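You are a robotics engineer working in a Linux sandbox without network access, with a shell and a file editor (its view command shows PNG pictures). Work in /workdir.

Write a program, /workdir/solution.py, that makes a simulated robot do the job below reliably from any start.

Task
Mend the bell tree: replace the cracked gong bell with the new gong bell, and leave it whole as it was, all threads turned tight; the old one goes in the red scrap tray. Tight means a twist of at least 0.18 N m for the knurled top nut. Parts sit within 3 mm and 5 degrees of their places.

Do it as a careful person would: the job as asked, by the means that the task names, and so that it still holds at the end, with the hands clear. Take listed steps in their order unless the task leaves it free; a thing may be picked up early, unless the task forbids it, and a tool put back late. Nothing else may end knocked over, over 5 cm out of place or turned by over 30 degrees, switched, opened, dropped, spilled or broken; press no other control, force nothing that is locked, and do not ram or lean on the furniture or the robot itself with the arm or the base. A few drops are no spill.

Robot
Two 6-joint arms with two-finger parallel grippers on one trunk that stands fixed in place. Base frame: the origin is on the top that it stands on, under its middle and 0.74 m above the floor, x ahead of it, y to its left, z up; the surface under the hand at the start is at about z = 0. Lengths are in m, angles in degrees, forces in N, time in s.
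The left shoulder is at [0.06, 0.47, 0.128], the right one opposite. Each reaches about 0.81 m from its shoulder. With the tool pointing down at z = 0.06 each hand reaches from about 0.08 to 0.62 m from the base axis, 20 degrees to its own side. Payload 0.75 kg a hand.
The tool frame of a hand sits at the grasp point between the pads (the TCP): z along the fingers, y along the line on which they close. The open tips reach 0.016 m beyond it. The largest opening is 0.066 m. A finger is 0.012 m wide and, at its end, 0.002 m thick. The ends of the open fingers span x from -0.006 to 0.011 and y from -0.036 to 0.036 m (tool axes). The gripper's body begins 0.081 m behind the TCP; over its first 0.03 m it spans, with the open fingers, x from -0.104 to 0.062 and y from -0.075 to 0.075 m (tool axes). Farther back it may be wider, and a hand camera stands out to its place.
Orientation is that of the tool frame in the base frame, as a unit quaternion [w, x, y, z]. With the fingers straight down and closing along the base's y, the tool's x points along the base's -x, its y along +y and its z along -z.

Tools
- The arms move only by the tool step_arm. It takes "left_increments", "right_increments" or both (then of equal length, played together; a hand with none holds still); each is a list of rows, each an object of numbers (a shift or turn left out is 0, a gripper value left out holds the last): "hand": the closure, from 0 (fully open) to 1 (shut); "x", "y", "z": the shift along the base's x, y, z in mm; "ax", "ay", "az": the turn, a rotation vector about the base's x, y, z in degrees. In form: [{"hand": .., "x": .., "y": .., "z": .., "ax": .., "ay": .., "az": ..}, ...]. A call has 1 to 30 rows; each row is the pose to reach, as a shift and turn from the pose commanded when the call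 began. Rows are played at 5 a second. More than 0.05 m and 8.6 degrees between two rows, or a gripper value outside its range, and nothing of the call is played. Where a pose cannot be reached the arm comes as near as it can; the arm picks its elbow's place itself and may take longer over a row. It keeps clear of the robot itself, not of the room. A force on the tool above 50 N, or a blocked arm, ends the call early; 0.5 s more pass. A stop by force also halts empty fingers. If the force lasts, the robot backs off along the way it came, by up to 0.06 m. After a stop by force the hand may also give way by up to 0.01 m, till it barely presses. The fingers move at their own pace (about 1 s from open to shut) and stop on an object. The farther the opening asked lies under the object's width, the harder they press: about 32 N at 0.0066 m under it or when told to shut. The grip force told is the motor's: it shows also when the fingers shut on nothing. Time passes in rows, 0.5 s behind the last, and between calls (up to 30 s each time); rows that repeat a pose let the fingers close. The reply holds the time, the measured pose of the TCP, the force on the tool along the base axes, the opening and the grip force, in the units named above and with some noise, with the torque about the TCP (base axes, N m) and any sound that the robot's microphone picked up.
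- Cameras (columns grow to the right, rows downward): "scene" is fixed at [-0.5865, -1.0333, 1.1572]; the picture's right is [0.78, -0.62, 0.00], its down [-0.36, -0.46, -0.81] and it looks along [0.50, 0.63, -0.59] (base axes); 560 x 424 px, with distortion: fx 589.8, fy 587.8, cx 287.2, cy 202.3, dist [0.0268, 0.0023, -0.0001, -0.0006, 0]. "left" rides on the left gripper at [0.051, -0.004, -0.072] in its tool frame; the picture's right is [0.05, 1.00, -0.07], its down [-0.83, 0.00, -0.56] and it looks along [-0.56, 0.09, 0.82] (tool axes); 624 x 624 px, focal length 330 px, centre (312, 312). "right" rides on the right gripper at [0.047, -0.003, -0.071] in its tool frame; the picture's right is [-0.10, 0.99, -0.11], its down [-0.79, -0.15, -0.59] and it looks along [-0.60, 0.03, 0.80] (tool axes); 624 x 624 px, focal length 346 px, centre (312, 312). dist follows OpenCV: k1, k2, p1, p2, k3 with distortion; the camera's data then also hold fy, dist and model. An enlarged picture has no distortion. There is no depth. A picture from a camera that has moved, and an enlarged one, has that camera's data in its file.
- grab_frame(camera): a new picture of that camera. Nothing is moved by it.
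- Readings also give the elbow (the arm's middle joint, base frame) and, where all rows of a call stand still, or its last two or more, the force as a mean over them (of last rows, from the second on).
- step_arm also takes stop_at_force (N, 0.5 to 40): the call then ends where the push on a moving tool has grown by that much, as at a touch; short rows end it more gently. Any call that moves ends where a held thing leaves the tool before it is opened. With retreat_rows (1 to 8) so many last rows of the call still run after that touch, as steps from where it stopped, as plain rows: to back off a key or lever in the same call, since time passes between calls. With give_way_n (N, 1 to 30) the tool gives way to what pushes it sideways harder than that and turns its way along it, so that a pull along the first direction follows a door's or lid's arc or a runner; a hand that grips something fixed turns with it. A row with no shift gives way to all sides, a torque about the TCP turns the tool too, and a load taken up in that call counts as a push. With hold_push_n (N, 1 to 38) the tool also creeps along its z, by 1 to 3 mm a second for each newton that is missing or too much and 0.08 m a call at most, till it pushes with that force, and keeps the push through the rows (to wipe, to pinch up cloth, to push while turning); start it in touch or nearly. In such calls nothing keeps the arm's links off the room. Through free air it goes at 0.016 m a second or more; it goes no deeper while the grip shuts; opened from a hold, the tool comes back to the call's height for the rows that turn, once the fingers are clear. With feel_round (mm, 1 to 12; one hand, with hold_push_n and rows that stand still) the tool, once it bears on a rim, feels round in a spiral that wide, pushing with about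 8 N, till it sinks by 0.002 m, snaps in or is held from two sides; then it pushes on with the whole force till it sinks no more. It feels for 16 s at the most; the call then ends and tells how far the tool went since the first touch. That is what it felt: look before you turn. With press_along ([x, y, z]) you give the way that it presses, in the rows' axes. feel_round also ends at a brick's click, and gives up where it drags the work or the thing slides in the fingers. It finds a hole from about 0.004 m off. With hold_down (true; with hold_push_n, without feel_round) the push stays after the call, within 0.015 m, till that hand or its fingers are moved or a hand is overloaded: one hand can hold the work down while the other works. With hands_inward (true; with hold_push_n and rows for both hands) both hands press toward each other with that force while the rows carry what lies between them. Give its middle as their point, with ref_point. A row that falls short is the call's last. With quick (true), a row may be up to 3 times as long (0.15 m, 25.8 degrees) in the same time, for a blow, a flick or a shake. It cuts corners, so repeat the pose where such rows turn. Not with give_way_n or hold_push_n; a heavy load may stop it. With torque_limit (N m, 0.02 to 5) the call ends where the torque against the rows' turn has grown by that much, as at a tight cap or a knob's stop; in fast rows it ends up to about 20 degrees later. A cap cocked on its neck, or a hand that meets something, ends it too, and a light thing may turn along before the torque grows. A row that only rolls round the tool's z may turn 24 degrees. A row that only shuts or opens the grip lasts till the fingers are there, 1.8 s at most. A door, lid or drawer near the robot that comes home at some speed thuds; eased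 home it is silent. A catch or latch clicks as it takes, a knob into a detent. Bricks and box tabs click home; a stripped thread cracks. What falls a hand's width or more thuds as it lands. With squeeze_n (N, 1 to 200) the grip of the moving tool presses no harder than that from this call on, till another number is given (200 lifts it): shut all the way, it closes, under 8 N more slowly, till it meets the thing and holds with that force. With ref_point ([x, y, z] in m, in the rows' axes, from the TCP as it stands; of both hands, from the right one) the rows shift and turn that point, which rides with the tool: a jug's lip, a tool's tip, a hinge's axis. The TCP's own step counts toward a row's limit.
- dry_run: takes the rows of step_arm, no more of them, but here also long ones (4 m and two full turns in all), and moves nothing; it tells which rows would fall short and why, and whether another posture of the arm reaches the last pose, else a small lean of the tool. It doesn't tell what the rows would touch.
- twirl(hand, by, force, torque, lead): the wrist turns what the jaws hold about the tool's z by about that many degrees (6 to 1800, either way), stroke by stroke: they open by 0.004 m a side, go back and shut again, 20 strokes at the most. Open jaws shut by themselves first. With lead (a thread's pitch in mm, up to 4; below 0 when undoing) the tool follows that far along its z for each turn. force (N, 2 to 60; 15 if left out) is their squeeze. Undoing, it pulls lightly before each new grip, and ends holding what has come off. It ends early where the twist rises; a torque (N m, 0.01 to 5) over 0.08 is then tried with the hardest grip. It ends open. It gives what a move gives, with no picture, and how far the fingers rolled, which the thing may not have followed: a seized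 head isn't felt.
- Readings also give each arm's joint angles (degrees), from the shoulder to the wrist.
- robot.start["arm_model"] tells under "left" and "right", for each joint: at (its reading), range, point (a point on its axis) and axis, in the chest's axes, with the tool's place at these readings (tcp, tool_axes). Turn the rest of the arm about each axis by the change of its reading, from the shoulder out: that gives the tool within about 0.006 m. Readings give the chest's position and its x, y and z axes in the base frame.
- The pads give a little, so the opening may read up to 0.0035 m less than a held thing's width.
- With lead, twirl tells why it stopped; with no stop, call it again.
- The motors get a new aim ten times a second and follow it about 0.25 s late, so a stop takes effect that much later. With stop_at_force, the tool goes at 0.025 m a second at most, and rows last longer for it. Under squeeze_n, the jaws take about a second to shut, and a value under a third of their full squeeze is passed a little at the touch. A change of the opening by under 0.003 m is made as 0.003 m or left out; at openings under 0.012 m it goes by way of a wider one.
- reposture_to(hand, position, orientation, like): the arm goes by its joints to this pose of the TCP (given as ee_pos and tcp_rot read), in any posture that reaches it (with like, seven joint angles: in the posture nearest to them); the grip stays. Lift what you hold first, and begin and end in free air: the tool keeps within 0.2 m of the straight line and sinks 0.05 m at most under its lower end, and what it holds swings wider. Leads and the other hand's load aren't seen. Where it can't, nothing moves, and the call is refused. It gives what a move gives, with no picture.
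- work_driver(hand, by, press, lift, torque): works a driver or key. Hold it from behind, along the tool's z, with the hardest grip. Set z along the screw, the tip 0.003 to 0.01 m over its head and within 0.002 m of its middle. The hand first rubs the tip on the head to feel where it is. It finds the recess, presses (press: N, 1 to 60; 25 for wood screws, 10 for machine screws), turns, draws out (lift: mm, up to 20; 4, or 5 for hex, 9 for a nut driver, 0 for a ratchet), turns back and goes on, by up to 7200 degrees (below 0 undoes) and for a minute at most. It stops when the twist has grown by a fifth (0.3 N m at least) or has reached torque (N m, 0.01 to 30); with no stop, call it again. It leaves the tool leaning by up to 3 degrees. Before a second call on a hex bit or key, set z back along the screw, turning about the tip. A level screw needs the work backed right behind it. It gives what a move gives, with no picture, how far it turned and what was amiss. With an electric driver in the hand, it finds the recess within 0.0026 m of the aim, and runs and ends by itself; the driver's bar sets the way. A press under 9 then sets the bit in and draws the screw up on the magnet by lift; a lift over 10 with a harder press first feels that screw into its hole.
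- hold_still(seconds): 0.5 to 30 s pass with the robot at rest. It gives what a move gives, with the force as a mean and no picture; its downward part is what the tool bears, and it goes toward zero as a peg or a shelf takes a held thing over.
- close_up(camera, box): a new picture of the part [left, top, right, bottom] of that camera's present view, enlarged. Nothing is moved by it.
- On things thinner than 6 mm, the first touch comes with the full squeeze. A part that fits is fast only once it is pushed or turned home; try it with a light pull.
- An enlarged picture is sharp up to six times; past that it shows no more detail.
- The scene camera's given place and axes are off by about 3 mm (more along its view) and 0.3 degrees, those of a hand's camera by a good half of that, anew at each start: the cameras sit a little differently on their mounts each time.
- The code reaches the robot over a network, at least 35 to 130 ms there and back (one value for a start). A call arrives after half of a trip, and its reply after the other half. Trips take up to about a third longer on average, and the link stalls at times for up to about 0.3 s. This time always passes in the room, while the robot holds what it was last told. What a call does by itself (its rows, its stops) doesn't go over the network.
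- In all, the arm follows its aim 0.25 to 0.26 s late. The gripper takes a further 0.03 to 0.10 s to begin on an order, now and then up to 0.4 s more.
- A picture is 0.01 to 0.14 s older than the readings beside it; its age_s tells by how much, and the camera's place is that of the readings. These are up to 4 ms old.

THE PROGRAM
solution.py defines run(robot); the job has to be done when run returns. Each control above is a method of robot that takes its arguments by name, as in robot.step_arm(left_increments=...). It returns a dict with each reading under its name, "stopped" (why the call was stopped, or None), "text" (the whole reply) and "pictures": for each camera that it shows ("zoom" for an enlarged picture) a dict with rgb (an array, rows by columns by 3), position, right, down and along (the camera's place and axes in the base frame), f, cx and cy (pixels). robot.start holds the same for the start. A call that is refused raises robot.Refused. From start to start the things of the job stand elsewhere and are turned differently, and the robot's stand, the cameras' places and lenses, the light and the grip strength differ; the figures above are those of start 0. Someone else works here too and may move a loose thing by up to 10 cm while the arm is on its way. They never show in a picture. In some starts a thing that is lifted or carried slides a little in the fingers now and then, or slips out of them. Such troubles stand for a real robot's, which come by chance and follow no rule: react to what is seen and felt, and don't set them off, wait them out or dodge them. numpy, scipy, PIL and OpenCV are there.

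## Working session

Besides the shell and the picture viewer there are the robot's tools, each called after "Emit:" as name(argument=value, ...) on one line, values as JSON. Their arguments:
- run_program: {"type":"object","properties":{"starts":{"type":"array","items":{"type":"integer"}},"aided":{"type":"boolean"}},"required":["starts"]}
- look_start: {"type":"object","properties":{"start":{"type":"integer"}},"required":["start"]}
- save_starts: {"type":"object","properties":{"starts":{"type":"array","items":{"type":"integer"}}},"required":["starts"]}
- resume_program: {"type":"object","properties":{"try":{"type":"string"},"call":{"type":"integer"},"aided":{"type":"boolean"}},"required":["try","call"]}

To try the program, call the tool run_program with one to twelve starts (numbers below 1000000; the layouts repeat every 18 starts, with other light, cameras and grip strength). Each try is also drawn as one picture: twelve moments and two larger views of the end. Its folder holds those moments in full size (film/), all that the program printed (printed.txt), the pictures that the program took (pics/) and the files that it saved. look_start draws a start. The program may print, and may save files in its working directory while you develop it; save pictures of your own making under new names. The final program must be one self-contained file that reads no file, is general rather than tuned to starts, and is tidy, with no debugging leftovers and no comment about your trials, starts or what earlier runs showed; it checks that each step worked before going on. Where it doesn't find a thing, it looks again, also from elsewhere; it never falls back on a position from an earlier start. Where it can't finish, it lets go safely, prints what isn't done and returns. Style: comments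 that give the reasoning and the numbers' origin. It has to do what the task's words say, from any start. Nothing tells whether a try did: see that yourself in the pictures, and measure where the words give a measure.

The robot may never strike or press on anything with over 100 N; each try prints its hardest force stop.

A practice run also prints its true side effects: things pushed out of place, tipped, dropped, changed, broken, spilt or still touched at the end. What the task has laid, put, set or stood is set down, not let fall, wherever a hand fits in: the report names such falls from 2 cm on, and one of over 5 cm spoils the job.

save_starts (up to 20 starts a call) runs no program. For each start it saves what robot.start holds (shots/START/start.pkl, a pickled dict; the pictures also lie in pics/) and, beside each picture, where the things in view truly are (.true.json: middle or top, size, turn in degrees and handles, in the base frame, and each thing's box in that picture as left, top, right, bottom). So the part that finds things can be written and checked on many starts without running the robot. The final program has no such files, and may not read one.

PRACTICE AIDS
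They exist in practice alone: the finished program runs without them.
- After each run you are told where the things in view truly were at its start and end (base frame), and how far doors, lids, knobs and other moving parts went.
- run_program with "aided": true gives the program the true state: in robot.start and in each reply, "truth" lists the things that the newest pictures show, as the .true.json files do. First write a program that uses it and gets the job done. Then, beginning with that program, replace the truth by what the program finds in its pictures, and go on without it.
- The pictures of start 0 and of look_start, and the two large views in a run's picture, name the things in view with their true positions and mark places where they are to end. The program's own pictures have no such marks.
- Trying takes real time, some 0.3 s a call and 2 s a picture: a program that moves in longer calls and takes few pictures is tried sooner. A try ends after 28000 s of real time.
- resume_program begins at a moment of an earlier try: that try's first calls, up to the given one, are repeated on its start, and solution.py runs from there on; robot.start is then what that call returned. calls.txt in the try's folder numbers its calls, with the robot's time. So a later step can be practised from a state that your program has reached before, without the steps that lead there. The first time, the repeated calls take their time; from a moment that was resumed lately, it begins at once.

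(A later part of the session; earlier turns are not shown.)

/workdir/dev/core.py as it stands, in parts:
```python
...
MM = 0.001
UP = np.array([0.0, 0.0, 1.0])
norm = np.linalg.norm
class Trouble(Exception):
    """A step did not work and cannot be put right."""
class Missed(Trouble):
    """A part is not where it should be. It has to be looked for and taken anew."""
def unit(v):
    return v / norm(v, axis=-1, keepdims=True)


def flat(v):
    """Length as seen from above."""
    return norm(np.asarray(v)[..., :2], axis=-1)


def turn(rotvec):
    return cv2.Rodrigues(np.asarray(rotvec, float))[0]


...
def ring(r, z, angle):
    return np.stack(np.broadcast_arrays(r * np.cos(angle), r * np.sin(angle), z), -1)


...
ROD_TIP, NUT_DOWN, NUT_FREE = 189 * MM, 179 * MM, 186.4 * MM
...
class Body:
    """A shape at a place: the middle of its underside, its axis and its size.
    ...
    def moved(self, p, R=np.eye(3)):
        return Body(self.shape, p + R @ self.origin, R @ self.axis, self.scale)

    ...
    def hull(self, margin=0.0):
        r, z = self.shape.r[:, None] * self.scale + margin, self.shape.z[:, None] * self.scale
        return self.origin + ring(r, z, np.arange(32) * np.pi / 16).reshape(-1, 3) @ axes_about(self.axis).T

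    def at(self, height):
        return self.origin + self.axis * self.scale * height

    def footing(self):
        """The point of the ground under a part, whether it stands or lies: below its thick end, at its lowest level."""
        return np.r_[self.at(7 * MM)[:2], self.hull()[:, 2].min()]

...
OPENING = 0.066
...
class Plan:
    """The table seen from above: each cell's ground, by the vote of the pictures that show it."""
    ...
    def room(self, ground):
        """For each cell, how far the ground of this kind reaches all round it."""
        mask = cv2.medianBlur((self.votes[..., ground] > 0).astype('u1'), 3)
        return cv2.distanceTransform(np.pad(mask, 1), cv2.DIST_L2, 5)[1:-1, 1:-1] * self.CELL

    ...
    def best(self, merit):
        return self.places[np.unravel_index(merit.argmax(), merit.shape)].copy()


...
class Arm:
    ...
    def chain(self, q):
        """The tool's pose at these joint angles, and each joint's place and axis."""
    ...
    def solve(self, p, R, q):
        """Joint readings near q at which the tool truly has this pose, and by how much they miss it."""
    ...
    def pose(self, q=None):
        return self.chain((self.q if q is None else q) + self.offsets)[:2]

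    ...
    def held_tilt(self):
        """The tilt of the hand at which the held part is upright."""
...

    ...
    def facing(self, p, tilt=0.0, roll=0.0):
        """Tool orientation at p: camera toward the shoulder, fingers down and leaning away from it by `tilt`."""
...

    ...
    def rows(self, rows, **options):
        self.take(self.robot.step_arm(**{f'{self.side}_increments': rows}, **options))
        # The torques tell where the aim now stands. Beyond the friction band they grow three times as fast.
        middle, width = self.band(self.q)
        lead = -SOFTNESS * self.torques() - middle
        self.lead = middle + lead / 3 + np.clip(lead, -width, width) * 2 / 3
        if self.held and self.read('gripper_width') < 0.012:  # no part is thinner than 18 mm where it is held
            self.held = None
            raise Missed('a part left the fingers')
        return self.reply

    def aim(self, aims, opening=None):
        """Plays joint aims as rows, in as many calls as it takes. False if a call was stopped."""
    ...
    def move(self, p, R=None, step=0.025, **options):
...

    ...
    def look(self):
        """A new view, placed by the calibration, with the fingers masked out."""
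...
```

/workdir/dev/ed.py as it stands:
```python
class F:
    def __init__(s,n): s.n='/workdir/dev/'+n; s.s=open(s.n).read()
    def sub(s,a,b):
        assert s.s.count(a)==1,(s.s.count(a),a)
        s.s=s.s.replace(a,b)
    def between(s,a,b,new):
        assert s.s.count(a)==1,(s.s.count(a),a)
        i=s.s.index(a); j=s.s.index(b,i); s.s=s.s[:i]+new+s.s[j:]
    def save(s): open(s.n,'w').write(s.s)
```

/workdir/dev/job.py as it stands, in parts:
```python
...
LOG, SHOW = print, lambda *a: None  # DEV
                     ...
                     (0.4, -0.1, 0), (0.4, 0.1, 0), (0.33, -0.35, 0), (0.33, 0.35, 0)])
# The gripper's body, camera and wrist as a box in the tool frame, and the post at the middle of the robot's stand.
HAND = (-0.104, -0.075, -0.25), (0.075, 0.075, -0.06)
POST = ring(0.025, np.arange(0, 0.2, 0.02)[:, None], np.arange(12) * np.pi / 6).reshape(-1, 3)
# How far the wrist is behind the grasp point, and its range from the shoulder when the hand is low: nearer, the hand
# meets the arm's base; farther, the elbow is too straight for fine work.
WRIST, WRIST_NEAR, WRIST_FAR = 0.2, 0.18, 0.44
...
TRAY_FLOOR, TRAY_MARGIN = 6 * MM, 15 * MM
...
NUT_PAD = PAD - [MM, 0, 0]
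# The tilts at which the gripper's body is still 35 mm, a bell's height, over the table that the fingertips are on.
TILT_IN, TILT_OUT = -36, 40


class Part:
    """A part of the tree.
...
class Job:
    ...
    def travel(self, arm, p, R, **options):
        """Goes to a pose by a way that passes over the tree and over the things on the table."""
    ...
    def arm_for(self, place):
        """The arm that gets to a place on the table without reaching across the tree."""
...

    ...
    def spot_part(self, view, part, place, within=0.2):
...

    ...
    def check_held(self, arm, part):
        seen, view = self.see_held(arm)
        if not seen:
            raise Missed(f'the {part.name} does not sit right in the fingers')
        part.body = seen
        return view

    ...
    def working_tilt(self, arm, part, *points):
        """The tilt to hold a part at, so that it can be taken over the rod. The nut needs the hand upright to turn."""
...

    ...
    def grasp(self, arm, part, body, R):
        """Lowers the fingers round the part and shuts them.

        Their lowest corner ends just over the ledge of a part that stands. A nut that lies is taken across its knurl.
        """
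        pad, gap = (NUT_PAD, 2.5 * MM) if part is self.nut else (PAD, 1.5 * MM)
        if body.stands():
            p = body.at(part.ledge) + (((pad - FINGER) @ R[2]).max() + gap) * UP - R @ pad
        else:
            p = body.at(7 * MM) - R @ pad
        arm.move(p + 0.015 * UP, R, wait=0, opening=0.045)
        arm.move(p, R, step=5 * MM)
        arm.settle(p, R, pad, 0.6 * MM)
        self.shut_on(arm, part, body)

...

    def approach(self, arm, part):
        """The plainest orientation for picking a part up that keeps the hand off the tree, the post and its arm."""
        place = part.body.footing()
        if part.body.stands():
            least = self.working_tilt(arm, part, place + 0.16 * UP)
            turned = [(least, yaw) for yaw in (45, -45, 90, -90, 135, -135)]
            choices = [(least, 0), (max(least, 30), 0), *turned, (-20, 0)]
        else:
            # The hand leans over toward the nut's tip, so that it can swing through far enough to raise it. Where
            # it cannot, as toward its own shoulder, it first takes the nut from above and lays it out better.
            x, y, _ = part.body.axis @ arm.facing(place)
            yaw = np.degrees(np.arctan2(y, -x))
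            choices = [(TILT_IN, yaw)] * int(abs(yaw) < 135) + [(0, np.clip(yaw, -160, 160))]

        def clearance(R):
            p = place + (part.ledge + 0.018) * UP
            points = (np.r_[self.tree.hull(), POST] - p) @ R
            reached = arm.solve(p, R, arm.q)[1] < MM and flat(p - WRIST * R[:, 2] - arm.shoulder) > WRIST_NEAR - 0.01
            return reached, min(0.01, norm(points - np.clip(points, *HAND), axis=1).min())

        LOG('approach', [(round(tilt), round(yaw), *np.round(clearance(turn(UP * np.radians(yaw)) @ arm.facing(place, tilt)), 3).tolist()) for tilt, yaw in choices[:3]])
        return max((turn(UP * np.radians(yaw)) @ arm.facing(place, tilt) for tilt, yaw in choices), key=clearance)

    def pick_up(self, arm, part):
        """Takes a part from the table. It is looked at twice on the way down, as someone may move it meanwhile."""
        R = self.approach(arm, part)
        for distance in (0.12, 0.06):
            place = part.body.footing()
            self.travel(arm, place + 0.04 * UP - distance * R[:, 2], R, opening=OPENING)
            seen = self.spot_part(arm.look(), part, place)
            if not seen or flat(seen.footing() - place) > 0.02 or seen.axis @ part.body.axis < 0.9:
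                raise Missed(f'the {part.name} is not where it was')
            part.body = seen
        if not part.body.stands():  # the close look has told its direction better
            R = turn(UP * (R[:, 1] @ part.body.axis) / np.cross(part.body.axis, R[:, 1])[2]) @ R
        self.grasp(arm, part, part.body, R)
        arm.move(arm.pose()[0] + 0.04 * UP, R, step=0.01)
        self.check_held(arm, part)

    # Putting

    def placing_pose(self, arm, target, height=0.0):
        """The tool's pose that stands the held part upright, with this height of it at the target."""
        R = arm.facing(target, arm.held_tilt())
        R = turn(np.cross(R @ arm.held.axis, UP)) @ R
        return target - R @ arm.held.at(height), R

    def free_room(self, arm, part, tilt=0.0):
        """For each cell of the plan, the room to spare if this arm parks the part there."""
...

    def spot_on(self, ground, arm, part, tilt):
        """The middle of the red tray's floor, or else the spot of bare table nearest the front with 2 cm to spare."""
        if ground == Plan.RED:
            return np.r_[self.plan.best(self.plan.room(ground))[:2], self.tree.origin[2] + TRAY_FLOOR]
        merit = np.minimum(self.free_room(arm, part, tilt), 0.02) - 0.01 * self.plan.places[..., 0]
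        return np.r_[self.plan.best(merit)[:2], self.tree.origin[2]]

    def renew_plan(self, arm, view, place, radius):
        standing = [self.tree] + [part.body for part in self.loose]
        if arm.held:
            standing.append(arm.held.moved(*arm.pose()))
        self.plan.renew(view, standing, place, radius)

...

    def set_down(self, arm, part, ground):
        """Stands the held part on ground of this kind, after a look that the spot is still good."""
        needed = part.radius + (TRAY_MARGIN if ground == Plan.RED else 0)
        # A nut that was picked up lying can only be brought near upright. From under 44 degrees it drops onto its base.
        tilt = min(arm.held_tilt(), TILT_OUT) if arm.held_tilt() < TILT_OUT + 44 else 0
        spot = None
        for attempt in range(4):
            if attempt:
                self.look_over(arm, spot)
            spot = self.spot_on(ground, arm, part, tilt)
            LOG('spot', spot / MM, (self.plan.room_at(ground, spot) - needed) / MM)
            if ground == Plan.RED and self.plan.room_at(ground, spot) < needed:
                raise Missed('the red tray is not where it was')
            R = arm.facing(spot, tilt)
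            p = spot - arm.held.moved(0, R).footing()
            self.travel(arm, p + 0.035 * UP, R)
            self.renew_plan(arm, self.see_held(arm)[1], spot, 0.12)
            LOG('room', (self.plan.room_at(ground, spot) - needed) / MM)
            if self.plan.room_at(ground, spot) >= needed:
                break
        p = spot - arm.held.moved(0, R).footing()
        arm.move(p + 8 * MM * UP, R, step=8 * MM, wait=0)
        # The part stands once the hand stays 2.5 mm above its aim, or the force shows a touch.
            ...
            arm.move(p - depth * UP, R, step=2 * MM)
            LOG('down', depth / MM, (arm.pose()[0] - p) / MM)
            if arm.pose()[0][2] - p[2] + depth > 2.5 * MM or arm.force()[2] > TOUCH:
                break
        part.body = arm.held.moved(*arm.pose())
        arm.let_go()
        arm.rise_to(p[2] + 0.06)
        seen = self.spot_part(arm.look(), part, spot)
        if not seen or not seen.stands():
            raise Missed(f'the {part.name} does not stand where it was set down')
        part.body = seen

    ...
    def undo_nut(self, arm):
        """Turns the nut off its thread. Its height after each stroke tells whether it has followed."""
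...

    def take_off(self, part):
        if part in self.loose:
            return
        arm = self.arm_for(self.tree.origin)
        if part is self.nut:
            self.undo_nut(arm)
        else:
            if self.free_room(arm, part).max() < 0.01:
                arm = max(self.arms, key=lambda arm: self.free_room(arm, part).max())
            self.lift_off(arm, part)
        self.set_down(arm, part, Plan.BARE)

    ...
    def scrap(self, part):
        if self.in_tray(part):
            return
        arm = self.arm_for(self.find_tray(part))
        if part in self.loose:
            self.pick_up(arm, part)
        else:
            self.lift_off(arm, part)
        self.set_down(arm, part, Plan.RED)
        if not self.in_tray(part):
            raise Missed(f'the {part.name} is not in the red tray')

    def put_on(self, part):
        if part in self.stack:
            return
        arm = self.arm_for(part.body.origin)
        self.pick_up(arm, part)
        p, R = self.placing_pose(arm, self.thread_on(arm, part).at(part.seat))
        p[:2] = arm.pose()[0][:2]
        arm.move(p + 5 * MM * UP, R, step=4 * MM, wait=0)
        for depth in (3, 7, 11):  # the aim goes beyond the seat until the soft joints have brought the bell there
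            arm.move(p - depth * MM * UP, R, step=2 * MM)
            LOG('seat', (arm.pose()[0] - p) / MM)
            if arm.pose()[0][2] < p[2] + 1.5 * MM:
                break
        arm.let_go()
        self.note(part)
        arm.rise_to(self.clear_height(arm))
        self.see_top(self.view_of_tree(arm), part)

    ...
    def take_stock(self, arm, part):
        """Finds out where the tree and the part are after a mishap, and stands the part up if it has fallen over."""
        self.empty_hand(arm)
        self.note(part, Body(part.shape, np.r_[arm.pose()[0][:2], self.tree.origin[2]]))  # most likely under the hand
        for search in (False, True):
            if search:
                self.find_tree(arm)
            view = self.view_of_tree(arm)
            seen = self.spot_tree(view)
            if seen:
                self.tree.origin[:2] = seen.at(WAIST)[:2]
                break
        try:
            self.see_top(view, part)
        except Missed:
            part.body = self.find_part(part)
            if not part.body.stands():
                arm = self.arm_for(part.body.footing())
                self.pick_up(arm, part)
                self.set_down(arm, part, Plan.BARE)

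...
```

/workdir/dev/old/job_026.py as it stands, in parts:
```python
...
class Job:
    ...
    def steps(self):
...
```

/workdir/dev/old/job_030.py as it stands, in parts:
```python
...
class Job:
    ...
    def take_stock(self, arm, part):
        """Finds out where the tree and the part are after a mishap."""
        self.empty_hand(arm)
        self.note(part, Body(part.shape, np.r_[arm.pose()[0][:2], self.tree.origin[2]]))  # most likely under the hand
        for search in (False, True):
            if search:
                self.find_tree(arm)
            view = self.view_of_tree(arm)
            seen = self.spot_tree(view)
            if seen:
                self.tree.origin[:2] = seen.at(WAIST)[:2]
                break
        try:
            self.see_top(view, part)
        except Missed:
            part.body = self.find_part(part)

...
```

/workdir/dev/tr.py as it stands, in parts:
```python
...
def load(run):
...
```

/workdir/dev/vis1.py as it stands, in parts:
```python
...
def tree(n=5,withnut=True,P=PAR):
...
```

```bash
cd /workdir/dev && python3 - <<'EOF'
from ed import F
f=F('job.py')
f.between("# The gripper's body, camera and wrist as a box","# How far the wrist is behind",'''# The hand as boxes in the tool frame, each by two corners: the body, drawn out along the way that it comes down; the
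# camera; and the part-open fingers, which flare by 23 degrees.
HAND = MM * np.array([[(-104, -75, -400), (75, 75, -81)], [(30, -25, -81), (75, 25, -55)]]
                     + [[(-20, 0.43 * z - 28, -81), (20, 28 - 0.43 * z, z)] for z in range(16, -81, -12)])
# The post at the middle of the robot's stand. It has a wide base and leans back from 85 mm up.
POST = np.concatenate([ring(np.interp(z, (0.05, 0.15), (0.05, 0.02)), z, np.arange(12) * np.pi / 6)
                       - [0.42 * max(0, z - 0.085), 0, 0] for z in np.arange(0, 0.4, 0.02)])
# Turns of the hand about the vertical, the smallest first.
YAWS = [turn(UP * np.radians(yaw)) for yaw in (0, 45, -45, 90, -90, 135, -135)]
''')
f.sub("TILT_IN, TILT_OUT = -36, 40\n","""TILT_IN, TILT_OUT = -36, 40
# How far from upright the nut is when it lies, and from how far it still drops back onto its base.
NUT_LYING, NUT_BALANCE = 106, 44
""")
f.sub("""        arm.move(p + 0.015 * UP, R, wait=0, opening=0.045)
""","""        arm.move(p + 0.015 * UP, R, wait=0, opening=0.045 if body.stands() else 0.036)
""")
f.between("    def approach(self","    # Putting",'''    def can_reach(self, arm, p, R):
        """Whether the hand gets down to this pose clear of the tree, the post, the leaflet and its own arm."""
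        q = arm.q
        for back in (0.14, 0.07, 0):
            q, miss = arm.solve(p - back * R[:, 2], R, q)
            if miss > MM:
                return False
        elbow, wrist = arm.chain(q + arm.offsets)[2][[2, 4]]
        points = ((np.r_[self.tree.hull(), POST] - p) @ R)[:, None]
        return (norm(points - np.clip(points, HAND[:, 0], HAND[:, 1]), axis=2).min() > 6 * MM
                and norm(np.linspace(elbow, wrist) - self.tree.at(ROD_TIP), axis=1).min() > 0.055
                and flat(wrist - arm.shoulder) > WRIST_NEAR - 0.01 and wrist[0] < 0.42)

    def grips(self, arm, part, body):
        """Poses in which the hand could take the part off the table, the best first."""
        place = body.footing()
        if body.stands():
            least = self.working_tilt(arm, part, place + 0.16 * UP)
            plain, far, near = (arm.facing(place, tilt) for tilt in (least, max(least, 30), -20))
            turned = [yaw @ R for R in (plain, far, near) for yaw in YAWS]
            return [(place + (part.ledge + 0.018) * UP, R) for R in [plain, far] + turned]
        # The fingers close across a nut that lies. Leaning over toward its tip, the hand can swing through far enough
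        # to raise it. The other grips only serve to get it out of a tight place.
        tip = unit(body.axis * [1, 1, 0])
        upright = np.c_[-tip, np.cross(UP, tip), -UP]
        angles = [(TILT_IN, 0, 0)] + [(tilt, side, roll) for tilt in (0, -24, 24) for side in (0, 22, -22)
                                      for roll in (0, 180)]
        attitudes = [turn(body.axis * side) @ upright @ turn([0, -tilt, 0]) @ turn(UP * roll)
                     for tilt, side, roll in np.radians(angles)]
        return [(body.at(7 * MM) - R @ NUT_PAD, R) for R in attitudes]

    def approach(self, arm, part):
        """The best grip that this arm can reach or, failing that, the other one. Gives the arm and the orientation."""
        for taker in sorted(self.arms, key=lambda taker: taker is not arm):
            for i, (p, R) in enumerate(self.grips(taker, part, part.body)):
                if self.can_reach(taker, p, R):
                    LOG('approach', taker.side, i)
                    return taker, R
        raise Trouble(f'no hand can get at the {part.name}')

    def pick_up(self, arm, part, R):
        """Takes a part from the table. It is looked at twice on the way down, as someone may move it meanwhile."""
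        for distance in (0.12, 0.06):
            place = part.body.footing()
            self.travel(arm, place + 0.04 * UP - distance * R[:, 2], R, opening=OPENING)
            seen = self.spot_part(arm.look(), part, place)
            if not seen or flat(seen.footing() - place) > 0.02 or seen.axis @ part.body.axis < 0.98:
                raise Missed(f'the {part.name} is not where it was')
            part.body = seen
        self.grasp(arm, part, part.body, R)
        arm.move(arm.pose()[0] + 0.04 * UP, R, step=0.01)
        self.check_held(arm, part)

    def fetch(self, arm, part):
        """Gets a part into this hand. One that lies, or that only the other hand reaches, is first set right."""
        for _ in range(5):
            taker, R = self.approach(arm, part)
            ready = taker is arm and part.body.stands()
            self.pick_up(taker, part, R)
            if ready:
                return
            self.set_down(taker, part, Plan.BARE, arm)
        raise Trouble(f'the {part.name} cannot be stood where the {arm.side} hand can take it')

''')
f.between("    def spot_on(self","    def renew_plan",'''    def spot_on(self, ground, arm, part, tilt, taker):
        """The middle of the red tray's floor, or else a spot of bare table with 2 cm to spare.

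        Of those it is the one nearest the front, or nearest the other arm if that is to take the part from there.
        """
        if ground == Plan.RED:
            return np.r_[self.plan.best(self.plan.room(ground))[:2], self.tree.origin[2] + TRAY_FLOOR]
        cost = 0.01 * self.plan.places[..., 0] if taker is arm else 0.1 * self.plan.distance(taker.shoulder)
        return np.r_[self.plan.best(np.minimum(self.free_room(arm, part, tilt), 0.02) - cost)[:2], self.tree.origin[2]]

    def lay_out(self, arm, spot, R):
        """Turns an orientation for laying the nut down, so that the next grip on it can be the one that raises it."""
        def serves(R):
            p = spot - arm.held.moved(0, R).footing()
            raising = self.grips(arm, self.nut, arm.held.moved(p, R))[0]
            return self.can_reach(arm, p, R) and self.can_reach(arm, *raising)

        return max((yaw @ R for yaw in YAWS), key=serves)

''')
f.between("    def set_down(self","        spot = None\n",'''    def set_down(self, arm, part, ground, taker=None):
        """Puts the held part on ground of this kind, after a look that the spot is still good."""
        needed = part.radius + (TRAY_MARGIN if ground == Plan.RED else 0)
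        tilt = arm.held_tilt()
        stands = TILT_IN < tilt < TILT_OUT + NUT_BALANCE
        tilt = min(tilt, TILT_OUT) if stands else tilt - np.sign(tilt) * NUT_LYING
''')
f.sub("spot = self.spot_on(ground, arm, part, tilt)","spot = self.spot_on(ground, arm, part, tilt, taker or arm)")
f.sub("            R = arm.facing(spot, tilt)\n","            R = arm.facing(spot, tilt) if stands else self.lay_out(arm, spot, arm.facing(spot, tilt))\n")
f.sub("""        if not seen or not seen.stands():
            raise Missed(f'the {part.name} does not stand where it was set down')""","""        if not seen:
            raise Missed(f'the {part.name} is not where it was set down')""")
f.between("    def take_off(self","        else:\n            if self.free_room",'''    def take_off(self, part):
        arm = self.arm_for(self.tree.origin)
        if part in self.loose:
            if part.body.stands():
                return
            self.fetch(arm, part)
        elif part is self.nut:
            self.undo_nut(arm)
''')
f.sub("""        if part in self.loose:
            self.pick_up(arm, part)
        else:""","""        if part in self.loose:
            self.fetch(arm, part)
        else:""")
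f.sub("""        arm = self.arm_for(part.body.origin)
        self.pick_up(arm, part)""","""        arm = self.arm_for(part.body.origin)
        self.fetch(arm, part)""")
f.sub("""            self.pick_up(arm, part)
            self.thread_on""","""            self.fetch(arm, part)
            self.thread_on""")
f.sub("""            if not part.body.stands():
                arm = self.arm_for(part.body.footing())
                self.pick_up(arm, part)
                self.set_down(arm, part, Plan.BARE)
""","")
f.sub("are after a mishap, and stands the part up if it has fallen over.","are after a mishap.")
f.save()
f=F('core.py')
f.sub("""            raise Missed('a part left the fingers')
""","""            raise Missed('a part left the fingers')
        if 'passed its limit' in (self.reply['stopped'] or ''):
            raise Trouble(f'the {self.side} hand ran into something')
""")
f.save()
EOF
cat > p18.py <<'EOF'
import sys; sys.path.insert(0,'/workdir/dev')
from p15 import *
import collections
log=[]; job.LOG=lambda *a: log.append(a)
if sys.argv[1]=='normal':
    c=collections.Counter()
    for f in sorted(glob.glob('/workdir/runs/041*/s[4-7].pkl')+glob.glob('/workdir/runs/052*/s[4-7].pkl')):
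        j=pickle.load(open(f,'rb')); step,part=j.steps[0]
        arm=j.arm_for(j.tree.origin if part is j.nut else part.body.origin); t=time.time()
        a,R=j.approach(arm,part); c[a is arm,log[-1][2]]+=1
        if log[-1][2]: print(f,part.name,log[-1],part.body.origin,flat(part.body.origin-arm.shoulder))
    print(c,time.time()-t)
else:
    j=pickle.load(open(f'/workdir/runs/{sys.argv[1]}/s1.pkl','rb')); n=j.nut; z=j.tree.origin[2]; arm=j.arm_for(j.tree.origin)
    for a in j.arms: h=a.shoulder*[1,.94,0]+[.2,0,.3]; a.q=a.solve(h,a.facing(h),a.q)[0]
    def lying(p,az): ax=unit(ring(1,-0.28,az)); return Body(n.shape,np.r_[p,z+0.0145]-0.007*ax,ax,1)
    def tryit(p,az):
        n.body=lying(p,az)
        try: a,R=j.approach(arm,n); return (a is arm,log[-1][2])
        except Trouble: return None
    print(j.tree.origin)
    for r in (0.078,0.085,0.095,0.11,0.13,0.16):
        res=[tryit(j.tree.origin[:2]+r*np.array([np.cos(b),np.sin(b)]),az) for b in np.arange(8)*np.pi/4+0.2 for az in np.arange(7)*2*np.pi/7]
        print(r,'none',np.mean([x is None for x in res]).round(2),'raise',np.mean([bool(x) and x[1]==0 for x in res]).round(2),'other',np.mean([bool(x) and not x[0] for x in res]).round(2))
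    if len(sys.argv)>2:
      for x in np.arange(0.48,-0.07,-0.06):
        print('%5.2f'%x,' '.join('.' if flat(np.r_[x,y]-j.tree.origin[:2])<0.077 or np.hypot(x,y)<0.06 else str(sum(bool(tryit([x,y],az)) for az in np.arange(5)*2*np.pi/5)) for y in np.arange(0.42,-0.43,-0.06)))
EOF
(python3 p18.py normal; python3 p18.py 052_start134) > /tmp/a.txt 2>&1 & timeout 550 python3 p18.py 052_start133 map; wait; cat /tmp/a.txt
```

```text
[ 0.24 -0.09 -0.01]
0.078 none 0.96 raise 0.04 other 0.04
0.085 none 0.34 raise 0.09 other 0.2
0.095 none 0.07 raise 0.18 other 0.25
0.11 none 0.11 raise 0.18 other 0.25
0.13 none 0.02 raise 0.16 other 0.12
0.16 none 0.0 raise 0.21 other 0.09
 0.48 5 5 5 5 5 5 5 5 5 5 5 5 5 5 5
 0.42 5 5 5 5 5 5 5 5 5 5 5 5 5 5 5
 0.36 5 5 5 5 5 5 5 5 5 5 5 5 5 5 5
 0.30 5 5 5 5 5 5 5 5 . . 5 5 5 5 5
 0.24 5 5 5 5 5 5 5 5 . . 5 5 5 5 5
 0.18 5 5 5 5 5 5 5 5 . . 5 5 5 5 5
 0.12 5 5 5 5 5 5 5 5 1 5 5 5 5 5 5
 0.06 1 5 5 5 5 5 5 0 5 5 5 5 5 5 1
 0.00 5 5 5 5 5 5 0 . 0 5 5 5 5 5 5
-0.06 5 5 5 5 5 5 2 0 3 5 5 5 5 5 5
Counter({(True, 0): 92}) 0.004374265670776367
[ 0.23 -0.   -0.  ]
0.078 none 1.0 raise 0.0 other 0.0
0.085 none 0.96 raise 0.04 other 0.04
0.095 none 0.23 raise 0.16 other 0.38
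0.11 none 0.14 raise 0.21 other 0.36
0.13 none 0.05 raise 0.18 other 0.29
0.16 none 0.11 raise 0.23 other 0.21
```

```bash
cd /workdir && cat solution.py && cat dev/drop.py && cat dev/drv.py && cat dev/build.py && wc -l dev/core.py dev/job.py
```

```text
import sys; sys.path.insert(0,'/workdir/dev'); import drv, drop
def run(robot): drv.go(robot,stop=1,then=drop.make(['top nut']))
"""dev only: lets a part fall once, to exercise the recovery"""
import numpy as np
from core import *
def make(names, back=0.0):
    def fn(j,R):
        todo=set(names); sd=j.set_down
        def set_down(arm,part,ground):
            if part.name in todo:
                todo.remove(part.name)
                b=back if part is j.nut else 0.11
                if b: arm.move(arm.beside(arm.pose()[0],back=b))
                R.log('STAGED DROP',part.name,'after call',R.n)
                arm.rows([{'hand':1-(arm.read('gripper_width')+0.006)/OPENING}]*3+[{'hand':1}]*4)
            return sd(arm,part,ground)
        type(j).set_down=lambda s,*a: set_down(*a)
    return fn
import sys; sys.path.insert(0,'/workdir/dev')
import job, core, dbg, pickle, cv2, traceback, copy, numpy as np
def save(j,name):
    rs=[a.robot for a in j.arms]; vs=j.views; j.views=[]; ss=[a.sightings for a in j.arms]
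    for a in j.arms: a.robot=None; a.sightings=[]
    pickle.dump(j,open(name,'wb'))
    for a,r,s in zip(j.arms,rs,ss): a.robot=r; a.sightings=s
    j.views=vs
_init=core.View.__init__
def init(s,p): _init(s,p); s.raw=np.array(p['rgb'],'u1')
core.View.__init__=init
def go(robot,resume=None,stop=99,then=None):
    R=dbg.Spy(robot); job.LOG=R.log; n=[0]
    def show(v,b,tag,extra=None):
        d=dict(v.__dict__); d['rgb']=cv2.imencode('.png',d.pop('raw'))[1]; d['free']=cv2.imencode('.png',v.free)[1]
        pickle.dump((R.n,tag,d,b,extra,dict(R.truth)),open('views.pkl','ab'))
        n[0]+=1; dbg.draw(v,b or [],f'v{R.n:04d}_{n[0]}_{tag}.jpg')
    job.SHOW=show
    def mend(j):
        i=0
        if resume:
            j.__dict__.update(pickle.load(open(f'/workdir/runs/{resume[0]}/s{resume[1]}.pkl','rb')).__dict__); i=resume[1]
            j.steps=[(getattr(j,s.__name__),p) for s,p in j.steps]
            r=R.hold_still(seconds=0.5)
            for a in j.arms: a.robot=R; a.take(r)
        else:
            save(j,'s_.pkl'); j.prepare()
        if then: then(j,R)
        while j.steps and i<stop:
            save(j,f's{i}.pkl'); R.log('=== step',i,'after call',R.n,j.steps[0][0].__name__,j.steps[0][1].name)
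            j.persist(*j.steps[0]); del j.steps[0]; i+=1
    job.Job.mend=mend
    if resume: job.Job.__init__=lambda s,r: None
    try: job.run(R)
    except Exception: R.log(traceback.format_exc()); print(traceback.format_exc()[-300:])
import re,sys
core=open('/workdir/dev/core.py').read(); job=open('/workdir/dev/job.py').read()
lines=[l for l in job.split('\n') if not l.endswith('# DEV') and not re.match(r'\s*(LOG|SHOW)\(',l)]
out=core.rstrip('\n')+'\n'+'\n'.join(lines)
open(sys.argv[1] if len(sys.argv)>1 else '/workdir/solution.py','w').write(out)
for i,l in enumerate(out.split('\n'),1):
    if len(l)>120: print('long',i,len(l),l[:60])
compile(out,'solution.py','exec'); print(out.count('\n'),'lines')
  732 dev/core.py
  833 dev/job.py
 1565 total
```

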